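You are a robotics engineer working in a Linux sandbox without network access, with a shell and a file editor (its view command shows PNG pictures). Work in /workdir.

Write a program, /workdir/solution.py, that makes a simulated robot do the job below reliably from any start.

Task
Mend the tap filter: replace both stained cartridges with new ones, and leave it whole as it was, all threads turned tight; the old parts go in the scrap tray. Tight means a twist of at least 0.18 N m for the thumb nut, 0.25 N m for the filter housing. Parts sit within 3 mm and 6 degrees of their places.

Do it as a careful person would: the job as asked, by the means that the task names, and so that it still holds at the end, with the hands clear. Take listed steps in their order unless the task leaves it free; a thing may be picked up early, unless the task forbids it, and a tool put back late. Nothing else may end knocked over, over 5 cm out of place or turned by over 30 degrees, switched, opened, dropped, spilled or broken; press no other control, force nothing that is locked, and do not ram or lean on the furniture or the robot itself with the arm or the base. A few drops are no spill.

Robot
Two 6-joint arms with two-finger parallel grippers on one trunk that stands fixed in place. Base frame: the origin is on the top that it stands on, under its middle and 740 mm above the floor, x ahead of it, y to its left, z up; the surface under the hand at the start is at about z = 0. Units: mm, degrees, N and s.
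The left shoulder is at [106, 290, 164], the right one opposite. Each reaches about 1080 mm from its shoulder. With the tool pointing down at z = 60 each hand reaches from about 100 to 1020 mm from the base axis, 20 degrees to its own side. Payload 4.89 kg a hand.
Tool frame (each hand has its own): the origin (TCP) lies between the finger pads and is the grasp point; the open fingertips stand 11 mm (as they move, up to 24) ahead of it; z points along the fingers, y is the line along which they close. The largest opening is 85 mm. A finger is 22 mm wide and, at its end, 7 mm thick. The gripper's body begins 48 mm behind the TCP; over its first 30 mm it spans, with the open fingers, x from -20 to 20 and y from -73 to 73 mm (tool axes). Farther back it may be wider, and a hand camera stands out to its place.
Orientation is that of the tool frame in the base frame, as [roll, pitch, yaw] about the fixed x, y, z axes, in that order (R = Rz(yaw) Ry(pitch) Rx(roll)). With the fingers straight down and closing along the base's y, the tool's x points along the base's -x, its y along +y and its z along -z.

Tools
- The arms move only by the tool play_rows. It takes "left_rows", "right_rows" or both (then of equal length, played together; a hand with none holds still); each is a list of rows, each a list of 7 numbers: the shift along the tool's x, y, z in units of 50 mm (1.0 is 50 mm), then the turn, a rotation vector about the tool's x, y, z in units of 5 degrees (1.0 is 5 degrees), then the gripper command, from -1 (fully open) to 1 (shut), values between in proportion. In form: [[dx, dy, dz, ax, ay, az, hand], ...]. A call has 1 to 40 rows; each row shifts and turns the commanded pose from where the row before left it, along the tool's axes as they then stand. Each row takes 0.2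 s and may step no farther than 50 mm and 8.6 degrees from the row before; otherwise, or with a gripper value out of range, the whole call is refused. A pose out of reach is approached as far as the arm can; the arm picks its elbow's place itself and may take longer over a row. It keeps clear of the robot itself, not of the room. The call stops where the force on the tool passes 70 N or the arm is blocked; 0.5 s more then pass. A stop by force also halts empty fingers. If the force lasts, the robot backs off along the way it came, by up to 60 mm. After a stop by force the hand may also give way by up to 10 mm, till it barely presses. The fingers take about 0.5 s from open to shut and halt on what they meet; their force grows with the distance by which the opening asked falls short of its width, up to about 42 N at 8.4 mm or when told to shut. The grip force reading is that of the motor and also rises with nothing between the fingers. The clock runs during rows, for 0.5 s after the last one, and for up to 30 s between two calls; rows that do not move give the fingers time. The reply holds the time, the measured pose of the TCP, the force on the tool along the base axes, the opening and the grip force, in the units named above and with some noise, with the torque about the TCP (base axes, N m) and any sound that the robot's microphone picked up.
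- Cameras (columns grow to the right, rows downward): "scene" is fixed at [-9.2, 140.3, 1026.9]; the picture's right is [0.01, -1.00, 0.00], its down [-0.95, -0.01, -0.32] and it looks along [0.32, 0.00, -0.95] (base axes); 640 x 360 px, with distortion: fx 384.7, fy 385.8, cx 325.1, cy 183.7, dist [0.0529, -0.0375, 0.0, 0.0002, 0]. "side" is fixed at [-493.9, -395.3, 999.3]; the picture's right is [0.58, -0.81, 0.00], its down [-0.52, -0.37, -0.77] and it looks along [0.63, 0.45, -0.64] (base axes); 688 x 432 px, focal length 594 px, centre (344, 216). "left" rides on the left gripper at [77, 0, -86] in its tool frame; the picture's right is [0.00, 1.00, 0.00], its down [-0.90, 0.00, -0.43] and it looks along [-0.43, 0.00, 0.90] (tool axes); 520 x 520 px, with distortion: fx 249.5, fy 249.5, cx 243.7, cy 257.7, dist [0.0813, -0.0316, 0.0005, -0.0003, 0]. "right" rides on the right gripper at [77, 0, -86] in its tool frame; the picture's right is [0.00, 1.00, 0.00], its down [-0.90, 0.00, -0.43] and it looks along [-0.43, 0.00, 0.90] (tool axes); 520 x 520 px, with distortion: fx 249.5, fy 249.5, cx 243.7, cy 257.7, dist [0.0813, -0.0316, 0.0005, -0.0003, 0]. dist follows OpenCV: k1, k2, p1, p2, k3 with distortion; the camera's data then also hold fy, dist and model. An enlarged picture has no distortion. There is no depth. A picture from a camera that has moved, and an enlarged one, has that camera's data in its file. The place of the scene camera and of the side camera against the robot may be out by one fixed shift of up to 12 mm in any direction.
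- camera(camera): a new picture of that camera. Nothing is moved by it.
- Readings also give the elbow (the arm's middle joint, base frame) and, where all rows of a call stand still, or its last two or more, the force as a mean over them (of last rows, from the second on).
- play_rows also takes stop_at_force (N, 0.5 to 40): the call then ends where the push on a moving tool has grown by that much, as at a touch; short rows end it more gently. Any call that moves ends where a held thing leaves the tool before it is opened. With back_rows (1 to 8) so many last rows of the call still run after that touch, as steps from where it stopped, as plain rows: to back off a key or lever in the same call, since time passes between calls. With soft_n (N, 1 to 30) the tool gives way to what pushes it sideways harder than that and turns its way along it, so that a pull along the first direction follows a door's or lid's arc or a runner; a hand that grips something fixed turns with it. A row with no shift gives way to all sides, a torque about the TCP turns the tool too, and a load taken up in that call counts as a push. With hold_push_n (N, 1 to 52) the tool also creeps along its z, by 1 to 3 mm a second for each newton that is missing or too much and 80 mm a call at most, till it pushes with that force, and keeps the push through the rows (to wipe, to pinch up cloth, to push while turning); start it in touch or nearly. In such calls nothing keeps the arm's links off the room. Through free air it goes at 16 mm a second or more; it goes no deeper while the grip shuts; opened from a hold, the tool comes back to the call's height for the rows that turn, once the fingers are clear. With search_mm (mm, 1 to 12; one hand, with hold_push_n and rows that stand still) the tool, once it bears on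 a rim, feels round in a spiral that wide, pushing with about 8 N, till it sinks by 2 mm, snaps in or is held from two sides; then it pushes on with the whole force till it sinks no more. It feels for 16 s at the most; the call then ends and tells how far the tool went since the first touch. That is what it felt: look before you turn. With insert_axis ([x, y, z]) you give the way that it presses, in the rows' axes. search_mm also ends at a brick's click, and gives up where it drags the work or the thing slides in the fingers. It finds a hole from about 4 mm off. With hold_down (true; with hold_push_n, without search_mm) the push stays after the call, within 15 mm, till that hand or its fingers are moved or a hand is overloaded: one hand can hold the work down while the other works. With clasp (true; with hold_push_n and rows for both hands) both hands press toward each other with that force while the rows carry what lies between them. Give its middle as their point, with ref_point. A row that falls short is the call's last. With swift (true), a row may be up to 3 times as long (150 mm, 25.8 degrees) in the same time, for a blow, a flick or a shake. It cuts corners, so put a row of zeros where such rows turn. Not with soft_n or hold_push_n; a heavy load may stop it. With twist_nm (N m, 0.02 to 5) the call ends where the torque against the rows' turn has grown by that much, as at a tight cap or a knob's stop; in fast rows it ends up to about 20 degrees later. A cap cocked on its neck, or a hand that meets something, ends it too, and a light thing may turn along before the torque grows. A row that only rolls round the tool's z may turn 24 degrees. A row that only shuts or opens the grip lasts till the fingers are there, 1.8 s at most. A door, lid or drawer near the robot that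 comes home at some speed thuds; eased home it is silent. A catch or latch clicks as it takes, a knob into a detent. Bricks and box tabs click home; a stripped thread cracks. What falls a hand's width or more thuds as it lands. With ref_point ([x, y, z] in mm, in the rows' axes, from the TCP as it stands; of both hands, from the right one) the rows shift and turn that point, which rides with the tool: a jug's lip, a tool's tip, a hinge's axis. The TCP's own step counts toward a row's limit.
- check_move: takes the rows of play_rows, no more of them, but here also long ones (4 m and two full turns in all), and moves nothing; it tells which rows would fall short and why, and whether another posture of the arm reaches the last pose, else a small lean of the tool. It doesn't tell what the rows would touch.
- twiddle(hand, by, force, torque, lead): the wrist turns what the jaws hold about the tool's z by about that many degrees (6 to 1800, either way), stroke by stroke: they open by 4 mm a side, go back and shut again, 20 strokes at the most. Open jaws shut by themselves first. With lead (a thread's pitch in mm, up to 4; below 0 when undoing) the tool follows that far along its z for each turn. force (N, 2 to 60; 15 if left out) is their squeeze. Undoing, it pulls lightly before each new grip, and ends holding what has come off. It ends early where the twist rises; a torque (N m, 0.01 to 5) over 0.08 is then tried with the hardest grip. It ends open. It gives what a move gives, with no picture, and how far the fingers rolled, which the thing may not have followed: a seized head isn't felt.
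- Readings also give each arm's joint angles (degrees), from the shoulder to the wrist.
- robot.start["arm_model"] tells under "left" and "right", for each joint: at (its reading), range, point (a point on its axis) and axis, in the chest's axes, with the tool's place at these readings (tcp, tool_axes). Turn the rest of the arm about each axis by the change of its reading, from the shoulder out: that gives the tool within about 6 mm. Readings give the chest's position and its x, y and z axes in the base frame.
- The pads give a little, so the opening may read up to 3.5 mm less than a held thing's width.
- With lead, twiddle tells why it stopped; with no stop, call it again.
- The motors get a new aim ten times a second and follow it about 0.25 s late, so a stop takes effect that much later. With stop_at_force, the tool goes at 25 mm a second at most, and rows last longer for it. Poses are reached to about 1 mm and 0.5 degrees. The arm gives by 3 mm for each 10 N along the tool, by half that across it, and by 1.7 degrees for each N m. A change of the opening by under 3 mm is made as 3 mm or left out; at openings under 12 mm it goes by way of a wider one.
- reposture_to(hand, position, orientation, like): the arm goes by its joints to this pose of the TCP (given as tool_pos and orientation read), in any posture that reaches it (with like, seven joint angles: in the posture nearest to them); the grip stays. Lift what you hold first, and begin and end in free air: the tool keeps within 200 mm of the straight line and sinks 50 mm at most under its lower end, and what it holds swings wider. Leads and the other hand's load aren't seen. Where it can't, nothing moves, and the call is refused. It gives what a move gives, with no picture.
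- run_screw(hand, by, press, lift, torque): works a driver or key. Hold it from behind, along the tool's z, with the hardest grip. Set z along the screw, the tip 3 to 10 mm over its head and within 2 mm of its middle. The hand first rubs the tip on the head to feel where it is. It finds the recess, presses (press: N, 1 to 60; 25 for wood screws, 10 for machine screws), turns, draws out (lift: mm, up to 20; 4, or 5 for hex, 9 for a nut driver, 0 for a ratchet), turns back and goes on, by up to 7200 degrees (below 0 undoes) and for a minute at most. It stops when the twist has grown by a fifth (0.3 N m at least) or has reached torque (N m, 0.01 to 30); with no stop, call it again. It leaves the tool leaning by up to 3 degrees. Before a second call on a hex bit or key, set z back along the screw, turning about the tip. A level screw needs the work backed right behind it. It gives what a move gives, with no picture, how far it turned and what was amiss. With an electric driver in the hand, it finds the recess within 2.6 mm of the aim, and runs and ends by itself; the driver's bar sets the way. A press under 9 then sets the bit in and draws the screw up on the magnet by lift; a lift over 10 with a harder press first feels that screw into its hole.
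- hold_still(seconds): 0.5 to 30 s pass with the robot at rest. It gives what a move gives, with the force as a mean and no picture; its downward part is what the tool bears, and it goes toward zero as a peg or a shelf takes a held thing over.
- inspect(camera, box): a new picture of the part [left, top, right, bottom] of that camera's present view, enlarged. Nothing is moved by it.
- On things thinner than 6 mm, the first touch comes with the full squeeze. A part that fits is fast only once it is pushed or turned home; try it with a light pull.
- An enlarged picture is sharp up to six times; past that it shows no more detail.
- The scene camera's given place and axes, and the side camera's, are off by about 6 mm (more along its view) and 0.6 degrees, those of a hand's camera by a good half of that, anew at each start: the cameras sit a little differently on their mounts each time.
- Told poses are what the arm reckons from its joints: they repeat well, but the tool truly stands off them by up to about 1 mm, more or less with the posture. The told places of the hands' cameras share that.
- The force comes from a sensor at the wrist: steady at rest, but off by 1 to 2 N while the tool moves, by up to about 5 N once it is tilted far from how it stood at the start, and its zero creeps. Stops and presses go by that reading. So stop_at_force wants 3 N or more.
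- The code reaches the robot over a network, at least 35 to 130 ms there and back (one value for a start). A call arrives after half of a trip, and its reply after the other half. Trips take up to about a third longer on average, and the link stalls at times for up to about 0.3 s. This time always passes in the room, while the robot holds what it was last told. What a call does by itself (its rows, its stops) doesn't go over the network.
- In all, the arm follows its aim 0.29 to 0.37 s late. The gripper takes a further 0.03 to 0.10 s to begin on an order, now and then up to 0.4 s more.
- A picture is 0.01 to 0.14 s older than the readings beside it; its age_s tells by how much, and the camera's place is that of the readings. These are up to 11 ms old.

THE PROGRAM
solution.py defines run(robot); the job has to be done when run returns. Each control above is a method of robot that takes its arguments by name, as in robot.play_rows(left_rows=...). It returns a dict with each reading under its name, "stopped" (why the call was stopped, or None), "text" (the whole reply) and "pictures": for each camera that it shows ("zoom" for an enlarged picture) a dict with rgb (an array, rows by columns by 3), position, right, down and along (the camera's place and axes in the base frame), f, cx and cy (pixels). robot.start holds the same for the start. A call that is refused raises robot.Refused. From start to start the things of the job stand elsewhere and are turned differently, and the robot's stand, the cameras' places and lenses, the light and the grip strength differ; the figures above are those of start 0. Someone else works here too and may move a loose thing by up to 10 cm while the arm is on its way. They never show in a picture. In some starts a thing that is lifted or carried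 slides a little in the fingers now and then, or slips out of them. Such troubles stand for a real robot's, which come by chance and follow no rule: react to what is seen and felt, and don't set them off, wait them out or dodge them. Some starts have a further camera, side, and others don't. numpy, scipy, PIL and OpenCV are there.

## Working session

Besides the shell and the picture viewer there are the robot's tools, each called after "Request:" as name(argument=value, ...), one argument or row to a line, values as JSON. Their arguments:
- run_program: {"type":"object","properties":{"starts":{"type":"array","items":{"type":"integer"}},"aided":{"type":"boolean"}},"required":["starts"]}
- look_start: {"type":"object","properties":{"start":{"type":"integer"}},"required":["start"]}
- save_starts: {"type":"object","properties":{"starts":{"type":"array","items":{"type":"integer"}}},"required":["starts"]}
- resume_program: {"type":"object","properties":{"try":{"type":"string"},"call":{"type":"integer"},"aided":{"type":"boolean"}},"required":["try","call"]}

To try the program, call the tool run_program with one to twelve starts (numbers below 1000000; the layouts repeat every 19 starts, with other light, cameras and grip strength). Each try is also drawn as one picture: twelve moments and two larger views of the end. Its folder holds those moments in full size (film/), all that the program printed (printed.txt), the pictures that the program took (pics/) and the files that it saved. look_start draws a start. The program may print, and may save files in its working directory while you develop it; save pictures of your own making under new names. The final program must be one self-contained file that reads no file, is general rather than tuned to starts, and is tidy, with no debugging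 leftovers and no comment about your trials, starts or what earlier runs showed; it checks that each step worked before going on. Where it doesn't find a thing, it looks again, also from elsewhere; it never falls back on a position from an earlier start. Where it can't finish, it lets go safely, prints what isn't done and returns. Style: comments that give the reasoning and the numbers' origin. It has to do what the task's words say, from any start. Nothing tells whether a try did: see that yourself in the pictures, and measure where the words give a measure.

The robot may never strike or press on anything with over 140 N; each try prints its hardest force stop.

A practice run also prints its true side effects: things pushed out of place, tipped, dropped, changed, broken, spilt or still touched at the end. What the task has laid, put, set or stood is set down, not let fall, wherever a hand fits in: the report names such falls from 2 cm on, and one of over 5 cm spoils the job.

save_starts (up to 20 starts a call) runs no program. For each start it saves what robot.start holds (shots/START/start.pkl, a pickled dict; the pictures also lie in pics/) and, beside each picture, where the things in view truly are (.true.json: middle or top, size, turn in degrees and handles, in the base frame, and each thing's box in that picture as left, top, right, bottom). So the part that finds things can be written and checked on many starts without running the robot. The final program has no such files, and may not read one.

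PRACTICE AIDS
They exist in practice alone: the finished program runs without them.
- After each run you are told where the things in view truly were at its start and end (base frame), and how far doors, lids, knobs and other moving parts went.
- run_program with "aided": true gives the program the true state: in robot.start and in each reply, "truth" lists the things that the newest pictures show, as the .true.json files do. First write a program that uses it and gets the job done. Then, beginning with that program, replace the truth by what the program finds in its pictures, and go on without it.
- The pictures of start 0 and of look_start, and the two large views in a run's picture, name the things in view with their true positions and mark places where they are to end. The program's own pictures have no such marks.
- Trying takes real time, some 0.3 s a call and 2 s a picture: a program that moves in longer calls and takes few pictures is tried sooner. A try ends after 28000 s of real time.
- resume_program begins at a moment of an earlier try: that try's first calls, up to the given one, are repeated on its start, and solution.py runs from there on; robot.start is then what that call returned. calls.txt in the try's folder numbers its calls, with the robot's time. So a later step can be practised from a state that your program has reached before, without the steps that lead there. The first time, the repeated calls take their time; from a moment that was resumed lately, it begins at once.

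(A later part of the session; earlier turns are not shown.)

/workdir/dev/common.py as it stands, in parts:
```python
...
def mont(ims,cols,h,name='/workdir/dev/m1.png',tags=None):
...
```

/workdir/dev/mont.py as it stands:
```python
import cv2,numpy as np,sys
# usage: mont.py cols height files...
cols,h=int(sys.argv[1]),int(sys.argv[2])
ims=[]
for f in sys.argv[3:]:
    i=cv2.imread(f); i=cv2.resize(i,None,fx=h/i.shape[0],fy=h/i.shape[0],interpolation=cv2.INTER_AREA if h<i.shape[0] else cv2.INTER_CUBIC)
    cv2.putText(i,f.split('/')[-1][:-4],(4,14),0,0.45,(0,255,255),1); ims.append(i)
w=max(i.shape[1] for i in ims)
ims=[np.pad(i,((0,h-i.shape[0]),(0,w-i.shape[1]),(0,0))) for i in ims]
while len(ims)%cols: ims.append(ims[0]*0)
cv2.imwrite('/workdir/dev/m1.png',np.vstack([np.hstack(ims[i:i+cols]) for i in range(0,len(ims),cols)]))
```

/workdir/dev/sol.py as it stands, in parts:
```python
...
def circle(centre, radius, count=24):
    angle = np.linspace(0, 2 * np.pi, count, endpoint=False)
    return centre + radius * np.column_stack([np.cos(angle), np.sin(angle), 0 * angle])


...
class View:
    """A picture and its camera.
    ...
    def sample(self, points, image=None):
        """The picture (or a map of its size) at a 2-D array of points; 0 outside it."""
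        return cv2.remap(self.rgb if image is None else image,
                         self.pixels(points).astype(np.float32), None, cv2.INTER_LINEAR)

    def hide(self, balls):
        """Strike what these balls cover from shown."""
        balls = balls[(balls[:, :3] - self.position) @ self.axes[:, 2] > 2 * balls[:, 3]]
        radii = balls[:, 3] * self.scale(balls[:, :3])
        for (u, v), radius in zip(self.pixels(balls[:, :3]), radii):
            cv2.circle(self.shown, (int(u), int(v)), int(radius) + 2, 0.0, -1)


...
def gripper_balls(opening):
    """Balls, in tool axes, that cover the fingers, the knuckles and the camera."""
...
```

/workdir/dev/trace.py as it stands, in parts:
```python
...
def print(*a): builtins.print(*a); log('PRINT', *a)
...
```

View /workdir/runs/012_start3/film.png

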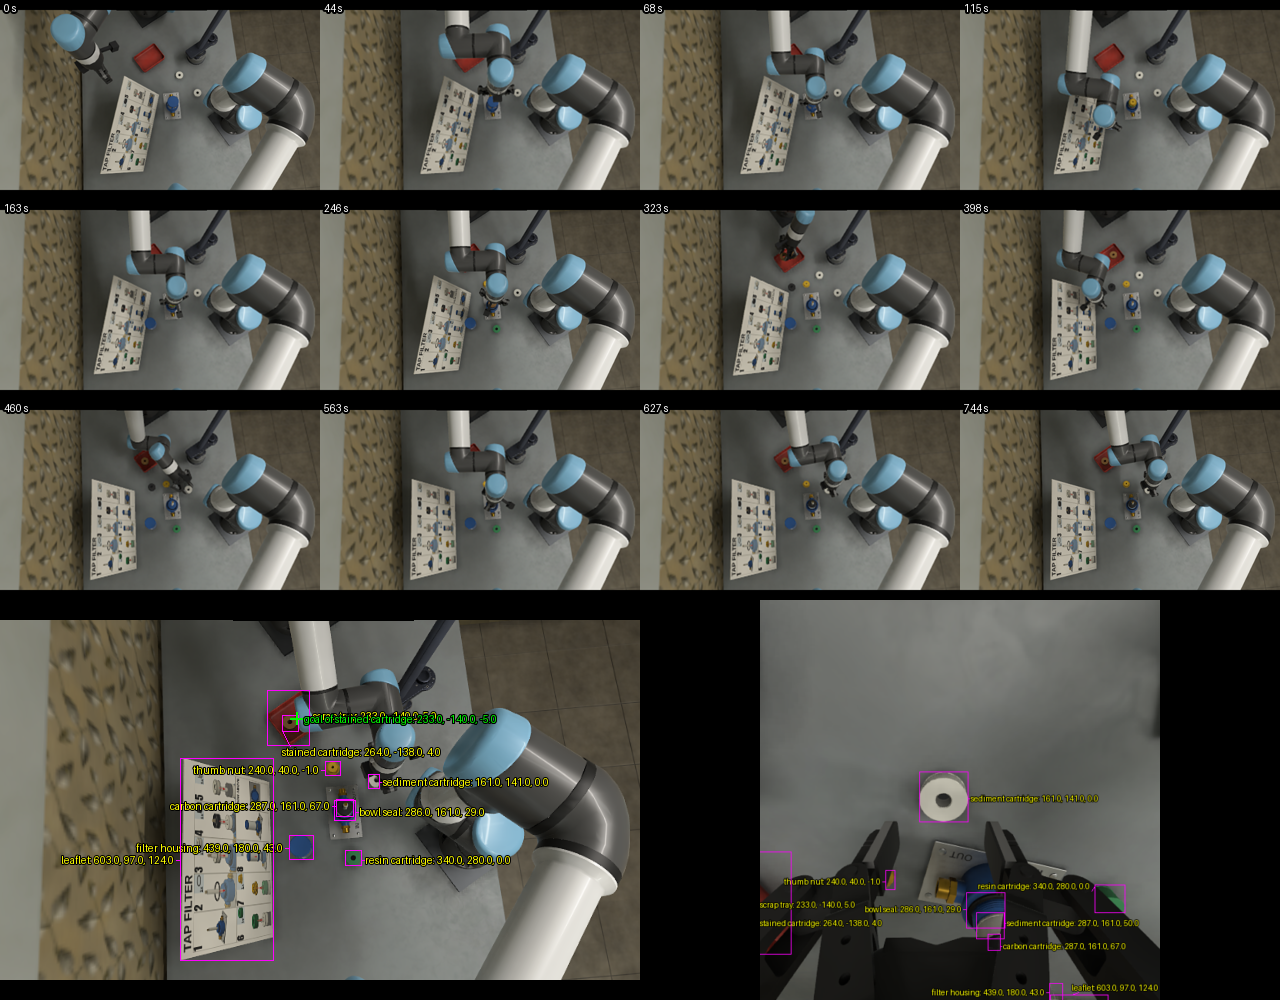

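```bash
cd /workdir/runs && awk '$1>190 && $1<330' 012_start3/out.txt | cut -c1-170 | grep -v 'travel' | head -70; echo; awk '$1>440 && $1<580' 012_start3/out.txt | cut -c1-170 | grep -v 'travel' | head -70
```

```text
  202.5     feel right ([286.1 161.2 150.5] y401 t0) 7.00 6.00 -> False  [285.5 161.  153.5]
  204.2    feel right ([286.1 161.2 172.4] y401 t0) 12.00 -> False  [285.3 161.1 175.2]
  204.2   set_aside  right
  212.8    feel right ([240.   40.   13.4] y391 t0) 4.00 10.00 -> True  [239.3  39.9  21.8]
  216.3    measure right nut [240.   40.   -8.8] [[1. 0. 0.] [0. 1. 0.]] -> [239.3  40.6  -8.8] d=[-0.7  0.6  0. ] q=0.93 face=1.00 ways=2 held=False call=126 
  220.0  measure right resin [286.1 161.2  92.2] -> [286.  161.2  92.2] d=[-0.   0.1  0. ] q=0.73 face=1.00 ways=2 held=False call=130 
  220.0  tray None
  220.0  remove  resin cartridge
  220.0   take  right resin cartridge [hold0,hold30]
  222.4    measure right resin [286.1 161.2  92.2] -> [286.1 161.4  92.2] d=[0.1 0.3 0. ] q=0.73 face=1.00 ways=2 held=False call=134 
  226.1    feel right ([286.1 161.2 117.9] y391 t0) 5.00 -> False  [285.8 160.8 118.1]
  230.4    feel right ([286.1 161.2 169.9] y391 t0) 12.00 -> False  [285.6 160.8 169.6]
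  230.4   set_aside  right
  238.9    feel right ([340.  280.   10.9] y391 t0) 4.00 10.00 -> True  [339.7 279.4  17.3]
  242.4    measure right resin [340.  280.   -8.8] [[1. 0. 0.] [0. 1. 0.]] -> [339.7 279.8  -8.8] d=[-0.3 -0.2  0. ] q=0.83 face=1.00 ways=2 held=False call=145 
  246.2  measure right stained [286.1 161.2  75.2] -> [286.2 161.5  75.2] d=[0.1 0.4 0. ] q=0.80 face=0.94 ways=2 held=False call=149 
  246.2  tray None
  246.2  discard  stained cartridge
  246.2   take  right stained cartridge [hold0,hold30]
  248.6    measure right stained [286.1 161.2  75.2] -> [285.9 161.5  75.2] d=[-0.1  0.4  0. ] q=0.82 face=0.92 ways=2 held=False call=153 
  252.3    feel right ([286.1 161.2 100.9] y391 t0) 5.00 -> False  [285.2 160.7 100.6]
  257.2    feel right ([286.1 161.2 169.9] y391 t0) 12.00 -> False  [285.2 160.9 169.5]
  257.2   lay_in_tray  right
  262.0    tray [ 233.3 -139.8    1.7]
  264.2    tray [ 233.1 -139.8    1.6]
  269.0    feel right ([ 203.3 -140.7   14.9] y341 t0) 4.00 10.00 -> True  [ 202.3 -141.4   20.8]
  272.4    measure right stained [ 203.3 -140.7   -4.8] [[1. 0. 0.] [0. 1. 0.]] -> [ 203.1 -141.4   -4.8] d=[-0.2 -0.7  0. ] q=0.85 face=1.00 ways=2 held=False call=168 
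  276.8  measure right carbon [286.1 161.2  58.2] -> [285.8 161.5  58.2] d=[-0.3  0.4  0. ] q=0.77 face=0.81 ways=2 held=False call=172 
  276.8  tray None
  276.8  remove  carbon cartridge
  276.8   take  right carbon cartridge [hold0,hold30]
  279.3    measure right carbon [286.1 161.2  58.2] -> [285.9 161.4  58.2] d=[-0.2  0.3  0. ] q=0.74 face=0.81 ways=2 held=False call=176 
  283.2    feel right ([286.1 161.2  83.9] y341 t0) 5.00 -> False  [285.3 160.6  84.9]
  288.9    feel right ([286.1 161.2 169.9] y341 t0) 12.00 -> False  [285.7 161.1 170.2]
  288.9   set_aside  right
  296.5    feel right ([320.   10.   10.9] y341 t0) 4.00 10.00 -> True  [318.9   9.3  29.8]
  300.0    measure right carbon [320.   10.   -8.8] [[1. 0. 0.] [0. 1. 0.]] -> [318.6   9.9  -8.8] d=[-1.4 -0.1  0. ] q=0.76 face=1.00 ways=2 held=False call=187 
  304.4  measure right stained [286.1 161.2  41.2] -> [285.7 161.5  41.2] d=[-0.4  0.3  0. ] q=0.71 face=0.94 ways=2 held=False call=191 
  304.4  tray None
  304.4  discard  stained cartridge
  304.4   take  right stained cartridge [hold30,hold0]
  306.9    measure right stained [286.1 161.2  41.2] -> [285.9 161.5  41.2] d=[-0.2  0.3  0. ] q=0.74 face=0.92 ways=2 held=False call=195 
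  310.9    feel right ([280.4 158.9  69.4] y381 t30) 5.00 -> False  [279.8 158.9  69.7]
  317.9    feel right ([280.4 158.9 172.4] y381 t30) 12.00 -> False  [281.  159.3 171.6]
  317.9   lay_in_tray  right
  322.7    tray None
  322.7    tray [ 233.9 -134.6    0.8]
  325.1    tray None
  325.1    tray None
  325.1    tray None

  446.4    measure right new [127.7 184.8  -8.8] -> [127.  184.2  -8.8] d=[-0.6 -0.7  0. ] q=1.00 face=1.00 ways=2 held=False call=287 
  451.0    feel right ([133.6 177.6  17.4] y135 t50) 5.00 -> False  [135.3 178.3  17.2]
  451.0    measure right new [127.  184.2  -8.8] -> [127.2 184.3  -8.8] d=[0.2 0.1 0. ] q=0.98 face=1.00 ways=2 held=True call=290 
  455.0   set_aside  right
  462.9    feel right ([162.4 131.   11.4] y105 t50) 4.00 10.00 -> True  [163.7 131.9  17.5]
  466.4    measure right new [160.  140.   -8.8] [[1. 0. 0.] [0. 1. 0.]] -> [160.8 141.6  -8.8] d=[0.8 1.6 0. ] q=0.98 face=1.00 ways=2 held=False call=299 
  466.4   take  right new cartridge [hold30,hold0]
  469.7    measure right new [160.8 141.6  -8.8] -> [161.  141.7  -8.8] d=[0.2 0.1 0. ] q=1.00 face=1.00 ways=2 held=False call=302 
  474.3    feel right ([162.5 135.8  19.4] y105 t30) 5.00 -> False  [163.3 136.8  19.8]
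  474.3    measure right new [161.  141.7  -8.8] -> [160.9 141.6  -8.8] d=[-0.1 -0.1  0. ] q=1.00 face=1.00 ways=2 held=True call=305 
  478.4   lower_on_rod  right new cartridge
  482.6    measure right new [287.5 161.5 143.7] [[0. 0. 1.],[-0.3  1.   0. ]] -> [287.6 161.1 143.4] d=[ 0.1 -0.4 -0.3] q=0.89 face=0.67 ways=2 held=True call=310 
  488.8    feel right ([287.7 155.3  76.4] y105 t30) 6.00 -> True  [288.4 156.   83. ]
  488.8  PRINT Trouble with the new cartridge: it came to rest 13.6 mm off its height on the filter
  488.8  let_go 
  493.1   feel right ([287.7 155.3 172.7] y105 t30) 20.00 -> False  [288.4 155.6 172.6]
  493.1   set_aside  right
  501.6    feel right ([161.6 134.1  13.4] y105 t30) 4.00 10.00 -> True  [162.8 135.4  19.9]
  505.1    measure right new [160.  140.   -8.8] [[1. 0. 0.] [0. 1. 0.]] -> [161.2 140.7  -8.8] d=[1.2 0.7 0. ] q=1.00 face=1.00 ways=2 held=False call=320 
  506.3  find  new cartridge
  506.3   measure right new [286.1 161.2  41.2] -> None  
  506.3   measure right new [160.  140.   -8.8] -> [161.2 140.8  -8.8] d=[1.2 0.8 0. ] q=1.00 face=1.00 ways=2 held=False call=323 
  506.3  fit  new cartridge
  506.3   take  right new cartridge [hold30]
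  509.5    measure right new [161.2 140.8  -8.8] -> [161.3 140.6  -8.8] d=[ 0.1 -0.2  0. ] q=1.00 face=1.00 ways=2 held=False call=326 
  514.0    feel right ([162.9 134.7  19.4] y105 t30) 5.00 -> False  [164.  135.5  19.7]
  514.0    measure right new [161.3 140.6  -8.8] -> [161.6 140.7  -8.8] d=[0.3 0.1 0. ] q=1.00 face=1.00 ways=2 held=True call=329 
  517.4   lower_on_rod  right new cartridge
  521.6    measure right new [286.9 161.9 143.8] [[0. 0. 1.],[-0.3  1.   0. ]] -> [287.  161.5 143.8] d=[ 0.1 -0.4 -0. ] q=0.90 face=0.56 ways=2 held=True call=334 
  527.8    feel right ([287.7 155.3  76.4] y105 t30) 6.00 -> False  [288.8 155.8  76.8]
  530.3    feel right ([287.7 155.3  64.4] y105 t30) 4.00 6.00 -> True  [288.8 155.9  69.8]
  534.0   measure right new [286.1 161.2  41.2] [[0. 0. 1.]] -> [286.1 161.2  43. ] d=[0.  0.  1.8] q=0.46 face=0.94 ways=1 held=False call=340 
  534.0  tray None
  534.0  fit  carbon cartridge
  534.0   take  right carbon cartridge [hold0,hold30]
  538.3    measure right carbon [318.6   9.9  -8.8] -> [318.6   9.7  -8.8] d=[ 0.1 -0.2  0. ] q=0.93 face=1.00 ways=2 held=False call=344 
  543.0    feel right ([318.6   9.7  16.9] y115 t0) 5.00 -> False  [319.3   9.9  16.7]
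  543.0    measure right carbon [318.6   9.7  -8.8] -> [318.5   9.2  -8.8] d=[-0.1 -0.5  0. ] q=0.86 face=1.00 ways=2 held=True call=347 
  547.0   lower_on_rod  right carbon cartridge
  551.5    measure right carbon [287.4 161.7 143.9] [[0. 0. 1.],[-0.4  0.9  0. ]] -> [287.3 161.8 144.6] d=[-0.1  0.2  0.7] q=0.76 face=1.00 ways=2 held=True call=352 
  556.8    feel right ([286.1 161.2  90.9] y115 t0) 6.00 -> False  [286.8 161.2  91.3]
  559.3    feel right ([286.1 161.2  78.9] y115 t0) 4.00 6.00 -> True  [286.8 161.4  83.5]
  562.8   measure right carbon [286.1 161.2  58.2] [[0. 0. 1.]] -> [286.1 161.2  58.8] d=[0.  0.  0.6] q=0.45 face=0.83 ways=1 held=False call=358 
  562.8  tray None
  562.8  fit  new cartridge
  562.8   take  right new cartridge [hold0,hold30]
  567.1    measure right new [149.7  43.2  -8.8] -> [150.   42.8  -8.8] d=[ 0.3 -0.4  0. ] q=0.98 face=1.00 ways=2 held=False call=362 
  571.7    feel right ([150.   42.8  16.9] y135 t0) 5.00 -> False  [150.7  43.2  17.1]
  571.7    measure right new [150.   42.8  -8.8] -> [149.9  42.5  -8.8] d=[-0.1 -0.3  0. ] q=1.00 face=1.00 ways=2 held=True call=365 
  575.0   lower_on_rod  right new cartridge
  579.7    measure right new [287.2 161.2 144.3] [[0. 0. 1.],[-0.7  0.7  0. ]] -> None d=[-0.5  0.5  0.3] q=0.85 face=0.38 ways=2 held=True call=370 
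  579.7  PRINT Trouble with the new cartridge: it sits askew in the fingers
  579.7  let_go 
```

```bash
cd /workdir/runs && awk '$1>754 && $1<800' 012_start0/out.txt | cut -c1-170 | head -20; tail -5 012_start13/calls.txt | cut -c1-250; ls 012_start13/film 012_start13/pics; python ../dev/mont.py 2 640 012_start13/pics/*scene*.png $(ls 012_start13/film/* | tail -1) 012_start13/pics/*side*.png
```

```text
  755.0    unscrew  right nut
  755.0     roll_range  right -> [73.85,403.85]  
6 7.5 s inspect
7 8.2 s check_move
8 12.1 s play_rows
9 13.2 s play_rows
10 14.3 s play_rows
012_start13/film:
00_0s.png
01_0s.png
02_7s.png
03_7s.png
04_7s.png
05_7s.png
06_7s.png
07_13s.png
08_13s.png
09_13s.png
10_14s.png
11_14s.png

012_start13/pics:
000_left.json
000_left.png
000_right.json
000_right.png
000_scene.json
000_scene.png
000_side.json
000_side.png
006_scene.json
006_scene.png
007_zoom.json
007_zoom.png
```

View /workdir/runs/012_start13/film.png

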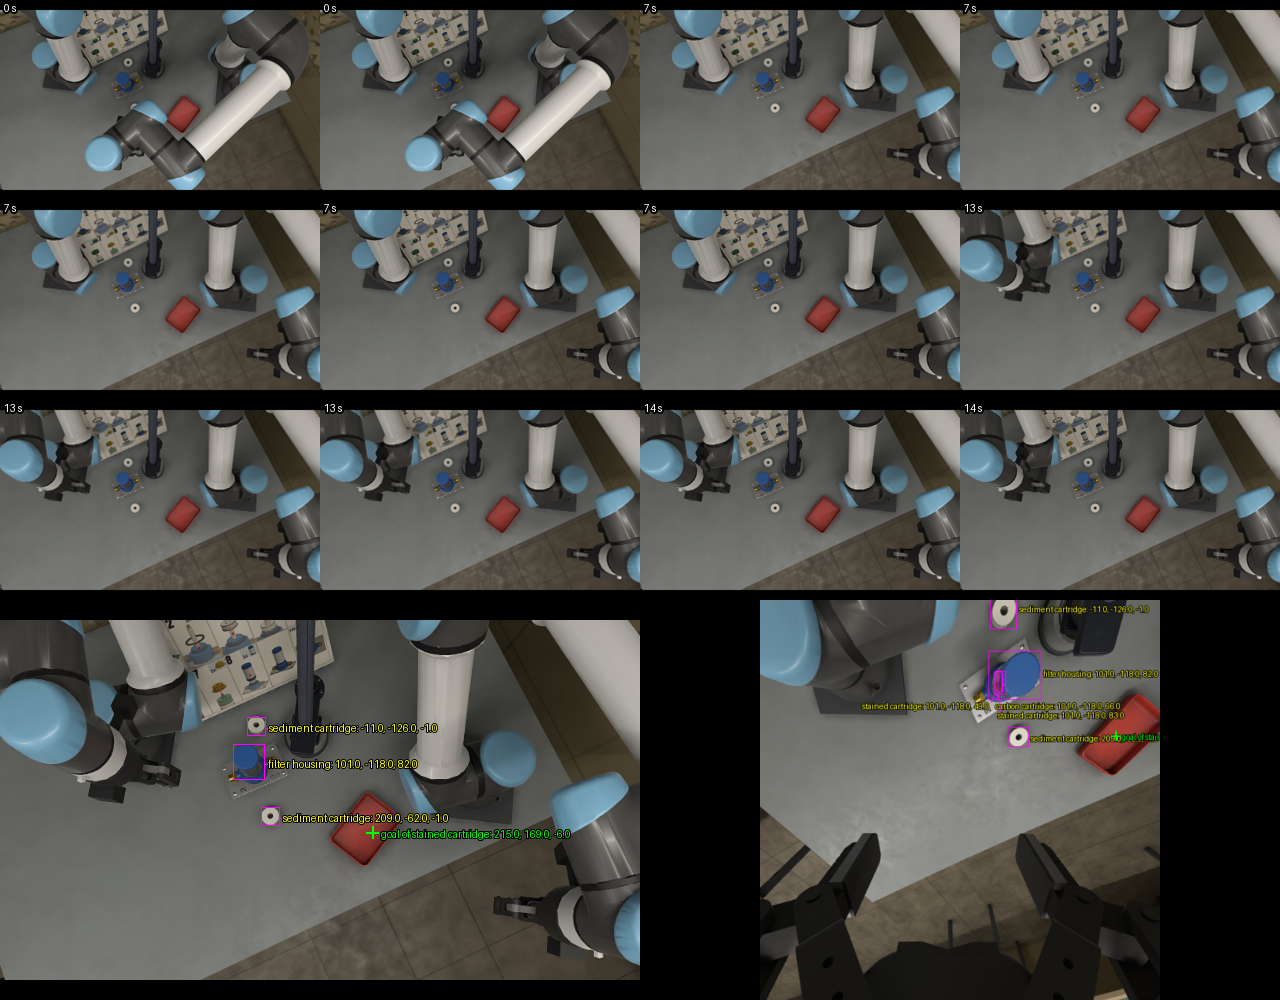

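```bash
cd /workdir/runs && sed -n '303,325p' 012_start0/out.txt | cut -c1-150; awk '$1>330 && $1<440' 012_start3/out.txt | grep -v 'travel\|tray None' | cut -c1-170 | head -40; sed -n '10,24p' 012_start15/out.txt | cut -c1-170; grep -h 'feel.*4.00 10.00' 012_start0/out.txt | cut -c1-120
```

```text
  755.0     roll_range  right -> [73.85,403.85]  
  811.9     STOP play_rows stopped in row 16 (right hand): the held thing left the tool; the commanded pose is now the measured one
  811.9  PRINT Trouble with the nut: stopped in row 16 (right hand): the held thing left the tool; the commanded pose is now the measured one
  811.9  let_go 
  815.6   feel right ([219.2 102.3 197.4] y374 t0) 20.00 -> False  [219.2 101.9 197.3]
  816.8  find  nut
  816.8   measure right nut [218.9 102.4 122.8] -> [220.7 102.9 122.8] d=[1.7 0.5 0. ] q=0.48 face=1.00 ways=2 held=False call=567 
  816.8  fit  nut
  816.8   take  right nut [hold0]
  820.1    travel  right ([218.9 102.4 196.2] y374 t0) -> True  
  820.1    measure right nut [218.9 102.4 122.8] -> [220.8 102.9 122.8] d=[1.9 0.5 0. ] q=0.50 face=1.00 ways=2 held=False call=570 
  823.7    feel right ([218.9 102.4 151. ] y374 t0) 5.00 -> False  [219.3 102.1 151.5]
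  825.1    unscrew  right nut
  825.1     roll_range  right -> [73.85,403.85]  
  846.4     STOP play_rows stopped in row 9 (right hand): the held thing left the tool; the commanded pose is now the measured one
  846.4  PRINT Trouble with the nut: stopped in row 9 (right hand): the held thing left the tool; the commanded pose is now the measured one
  846.4  let_go 
  850.2   feel right ([219.4 101.8 197.4] y212 t0) 20.00 -> False  [219.3 101.5 198.1]
  851.3  find  nut
  851.3   measure right nut [218.9 102.4 124. ] -> [216.4 100.8 124. ] d=[-2.5 -1.5  0. ] q=0.51 face=1.00 ways=2 held=False call=589 
  851.3  fit  nut
  851.3   take  right nut [hold0]
  853.8    travel  right ([218.9 102.4 197.4] y212 t0) -> True  
  330.7    tray [ 234.6 -139.7    1.1]
  335.5    tray [ 234.2 -134.5    1. ]
  337.8    tray [ 222.5 -136.8   -0.1]
  337.8  PRINT Trouble with the stained cartridge: the tray does not stay where it was seen
  337.8  let_go 
  342.2   feel right ([ 258.1 -134.5  172.7] y365 t30) 20.00 -> False  [ 258.5 -134.   172.2]
  342.2   set_aside  right
  350.9    feel right ([413.9  39.5  13.4] y365 t30) 4.00 10.00 -> True  [414.2  39.3  22.6]
  354.4    measure right stained [420.   40.   -8.8] [[1. 0. 0.] [0. 1. 0.]] -> [419.9  41.5  -8.8] d=[-0.1  1.5  0. ] q=1.00 face=1.00 ways=2 held=False call=228 
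  355.6  find  stained cartridge
  355.6   measure right stained [286.1 161.2  41.2] -> None  
  355.6   measure right stained [420.   42.5  -8.8] -> [419.9  41.5  -8.8] d=[-0.1 -1.   0. ] q=0.99 face=1.00 ways=2 held=False call=231 
  355.6  discard  stained cartridge
  355.6   take  right stained cartridge [hold0,hold30,hold50]
  359.3    measure right stained [419.9  41.5  -8.8] -> [419.7  41.2  -8.8] d=[-0.1 -0.3  0. ] q=0.92 face=1.00 ways=2 held=False call=234 
  363.7    feel right ([419.7  41.2  16.9] y365 t0) 5.00 -> True  [420.8  41.3  26.2]
  363.7  PRINT Trouble with the stained cartridge: the fingers met something on their way down
  363.7  let_go 
  372.4   feel right ([419.7  41.2 189.2] y365 t0) 20.00 -> False  [420.5  41.4 188.3]
  373.6  find  stained cartridge
  373.6   measure right stained [286.1 161.2  41.2] -> None d=[6.1 4.6 0. ] q=0.22 face=0.00 ways=2 held=False call=241 
  373.6   measure right stained [420.   40.   -8.8] -> [419.8  40.8  -8.8] d=[-0.2  0.8  0. ] q=0.86 face=1.00 ways=2 held=False call=242 
  373.6  discard  stained cartridge
  373.6   take  right stained cartridge [hold0,hold30,hold50]
  377.3    measure right stained [419.8  40.8  -8.8] -> [420.   41.2  -8.8] d=[0.2 0.3 0. ] q=0.87 face=1.00 ways=2 held=False call=245 
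  381.9    feel right ([420.   41.2  16.9] y365 t0) 5.00 -> True  [421.   40.9  23.2]
  381.9  PRINT Trouble with the stained cartridge: the fingers met something on their way down
  381.9  let_go 
  390.8   feel right ([420.   41.2 189.2] y365 t0) 20.00 -> False  [420.8  40.9 190.1]
  391.9  find  stained cartridge
  391.9   measure right stained [286.1 161.2  41.2] -> None d=[6.5 4.7 0. ] q=0.26 face=0.00 ways=2 held=False call=252 
  391.9   measure right stained [422.5  40.   -8.8] -> [419.9  41.2  -8.8] d=[-2.6  1.2  0. ] q=0.88 face=1.00 ways=2 held=False call=253 
  391.9  discard  stained cartridge
  391.9   take  right stained cartridge [hold0,hold30,hold50]
  394.9    measure right stained [419.9  41.2  -8.8] -> [419.7  41.2  -8.8] d=[-0.2 -0.   0. ] q=0.87 face=1.00 ways=2 held=False call=256 
  399.6    feel right ([419.7  41.2  16.9] y365 t0) 5.00 -> True  [421.1  41.5  20.1]
  399.6  PRINT Trouble with the stained cartridge: the fingers met something on their way down
  399.6  let_go 
  408.5   feel right ([419.7  41.2 189.2] y365 t0) 20.00 -> False  [420.5  40.9 190.4]
  409.7  find  stained cartridge
   23.0  roll_range  left -> [-2.87,327.13]  
   51.5  calibrate left [,,] [290.5 204.9  32.3] -> [296.1 204.1  32.3] d=[-0.7 -0.7 -2.3] q=0.99 face=1.00 ways=3 held=False call=41 
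   51.5  leaflet None
   51.5  tray [446.5 -55.2 131.9]
   51.5  find  new cartridge
   51.5   measure left new [385.   72.5  -7.7] -> [385.7  70.7  -7.7] d=[ 0.7 -1.8  0. ] q=0.98 face=1.00 ways=2 held=False call=44 
   51.5  find  new cartridge
   51.5   measure left new [87.5 15.  -7.7] -> None d=[ 0.3 -2.8  0. ] q=0.94 face=0.00 ways=2 held=False call=46 
   51.5   measure left new [ 377.5 -432.5   -7.7] -> None  
   51.5   measure left new [597.5  82.5  -7.7] -> None  
   51.5   measure scene new [457.5 150.   -7.7] -> None d=[ 8.1 -1.3  0. ] q=0.20 face=0.83 ways=2 held=False call=48 
   51.5   measure scene new [742.5 147.5  -7.7] -> None d=[-4.7  5.1  0. ] q=0.19 face=1.00 ways=2 held=False call=49 
   51.5   measure scene new [770.  617.5  -7.7] -> None d=[-1.5 -3.   0. ] q=0.22 face=0.83 ways=2 held=False call=50 
   51.5   measure side new [97.5 12.5 -7.7] -> None d=[-1.4  0.1  0. ] q=0.84 face=0.44 ways=2 held=False call=52 
   51.5   measure side new [467.5 142.5  -7.7] -> None d=[ 6.  -0.5  0. ] q=0.15 face=0.92 ways=2 held=False call=53 
  111.9    feel right ([370.  100.   93.1] y384 t0) 4.00 10.00 -> True  [370.7  99.8  99.1]
  212.7    feel right ([270.  220.   21.6] y394 t0) 4.00 10.00 -> True  [270.5 220.2  30.3]
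  240.1    feel right ([210.  -30.   19.1] y384 t0) 4.00 10.00 -> True  [210.2 -29.9  26. ]
  269.3    feel right ([ 298.3 -117.8   23.1] y274 t0) 4.00 10.00 -> True  [ 298.4 -117.9   29.2]
  298.3    feel right ([360.  240.   19.1] y304 t0) 4.00 10.00 -> True  [360.7 240.9  25.5]
  329.9    feel right ([331.1 -63.4  25.6] y244 t30) 4.00 10.00 -> True  [331.5 -64.6  32.1]
  358.2    feel right ([ 170.  -110.    19.1] y174 t0) 4.00 10.00 -> True  [ 170.  -111.3   25.5]
```

```bash
cd /workdir/dev && cat >> common.py <<'EOF'
def pic(run,n):
    f=glob.glob(f'/workdir/runs/{run}/pics/{n:03d}_*.png')[0]; d=json.load(open(f[:-3]+'json'))
    d={k:(np.array(v) if isinstance(v,list) else v) for k,v in d.items()}; d['rgb']=cv2.imread(f)[:,:,::-1].copy(); d['name']=f.split('_')[-1][:-4]; return d
def pics(run,name): return sorted(int(f.split('/')[-1].split('_')[0]) for f in glob.glob(f'/workdir/runs/{run}/pics/*_{name}.png'))
EOF
cat > t14.py <<'EOF'
from sol import *
from common import *
import types
ims=[];tags=[]
for run,name,sel in (('012_start3','right',lambda L:L[2:5]+[n for n in L if 198<n<204][:1]),('012_start15','left',lambda L:L[2:5]),('012_start13','scene',lambda L:L[1:2])):
  for n in sel(pics(run,name)):
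    p=pic(run,n); v=View(p,np.zeros(6)); 
    if name!='scene':
        y=p['right']; z=0.903*p['along']-0.43*p['down']; x=np.cross(y,z); R=np.column_stack([x,y,z]); P=p['position']-R@[76,0,-85.5]
        b=gripper_balls(85 if n<100 else 42); b[:,:3]=P+b[:,:3]@R.T; v.hide(b)
    t=np.array([circle(np.array([286,180,0]) if name!='scene' else np.array([220,0,0]),r,60) for r in range(95,260,15)]); g=np.median(v.sample(t)[v.sample(t,v.shown)>.99],0); v.rgb/=g
    _, saturation, value = cv2.split(cv2.cvtColor(v.rgb, cv2.COLOR_RGB2HSV))
    filled=cv2.morphologyEx(value*(saturation<.25)*v.shown,cv2.MORPH_CLOSE,np.ones((27,27) if name!='scene' else (15,15),np.uint8))
    ims+=[v.rgb*100*(0.6+0.4*v.shown[...,None]),127+127*np.clip((filled-1.4)/.25,-1,1)*v.shown]; tags+=[f'{run} {n} {g}','']
mont(ims,4,400,tags=tags)
EOF
python t14.py; grep -h "row's line" ../runs/00[2-7]*/printed.txt ../runs/00[2-7]*/out.txt 2>/dev/null | head -2 | cut -c1-400; grep 'feel.*False' ../runs/012_start0/out.txt | python -c "
import sys,re
o=[]
for l in sys.stdin:
    a,b=[[float(x) for x in m.split()] for m in re.findall(r'\[([^\]]*)\]',l)]; o.append(l.split()[0]+':'+','.join('%.1f'%(y-x) for x,y in zip(a,b)))
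print('  '.join(o))"
```

```text
[330.  40. 100.] t 140.7 [329.6, 39.7, 105.1] [179.8, 0.2, -120.0] F [0.8, 0.0, 1.3] T [0.01, 0.12, 0.01] w 56.7 41.5 j7 -15.1 stopped in row 8 (right hand): the force on the tool changed by as much as was asked; the commanded pose now lies on the row's line, as far along as the tool got ["stopped in row 8 (right hand): the force on the tool changed by as much as was asked; the commanded pose now 
[220. -10.  20.] t 404.0 [220.0, -10.1, 23.4] [-180.0, 0.1, -120.1] F [-0.4, 0.1, 1.1] T [-0.03, -0.04, 0.01] w 0.0 25.7 j7 -8.9 stopped in row 8 (right hand): the force on the tool changed by as much as was asked; the commanded pose now lies on the row's line, as far along as the tool got ["stopped in row 8 (right hand): the force on the tool changed by as much as was asked; the commanded pose no
57.9:0.5,0.3,0.6  98.2:0.0,-0.5,-1.3  103.2:-0.1,-0.5,-0.9  123.2:0.7,0.2,0.3  202.2:0.4,-0.1,2.8  203.9:0.4,-0.1,2.6  226.5:-0.2,0.3,0.7  231.6:-0.1,0.0,0.1  253.8:0.9,-0.3,0.2  258.7:0.4,-0.5,-0.8  283.5:0.8,-0.5,0.3  289.3:0.8,-0.2,0.9  313.5:0.6,0.0,0.4  320.6:0.4,-1.4,-0.3  344.5:-0.1,-1.1,0.2  369.9:0.4,-1.5,0.0  384.5:0.1,-1.0,0.2  400.0:-0.4,-1.4,-0.3  414.4:-0.5,-1.0,-0.2  434.0:-0.5,-1.2,0.3  447.7:-0.5,-0.9,-0.5  462.5:-0.5,-1.2,-0.2  475.0:-0.3,-1.0,-0.8  489.6:-0.2,-1.6,0.2  500.4:0.1,-1.5,-0.3  745.7:-0.2,-0.2,-0.5  753.0:0.3,0.0,0.3  815.6:0.0,-0.4,-0.1  823.7:0.4,-0.3,0.5  850.2:-0.1,-0.3,0.7  857.4:0.6,0.2,0.8  866.9:0.4,-0.5,1.0  874.6:0.2,-0.3,0.7  891.7:-0.2,0.2,0.4  899.8:0.2,0.1,0.7  917.1:-0.1,-0.2,-0.1
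```

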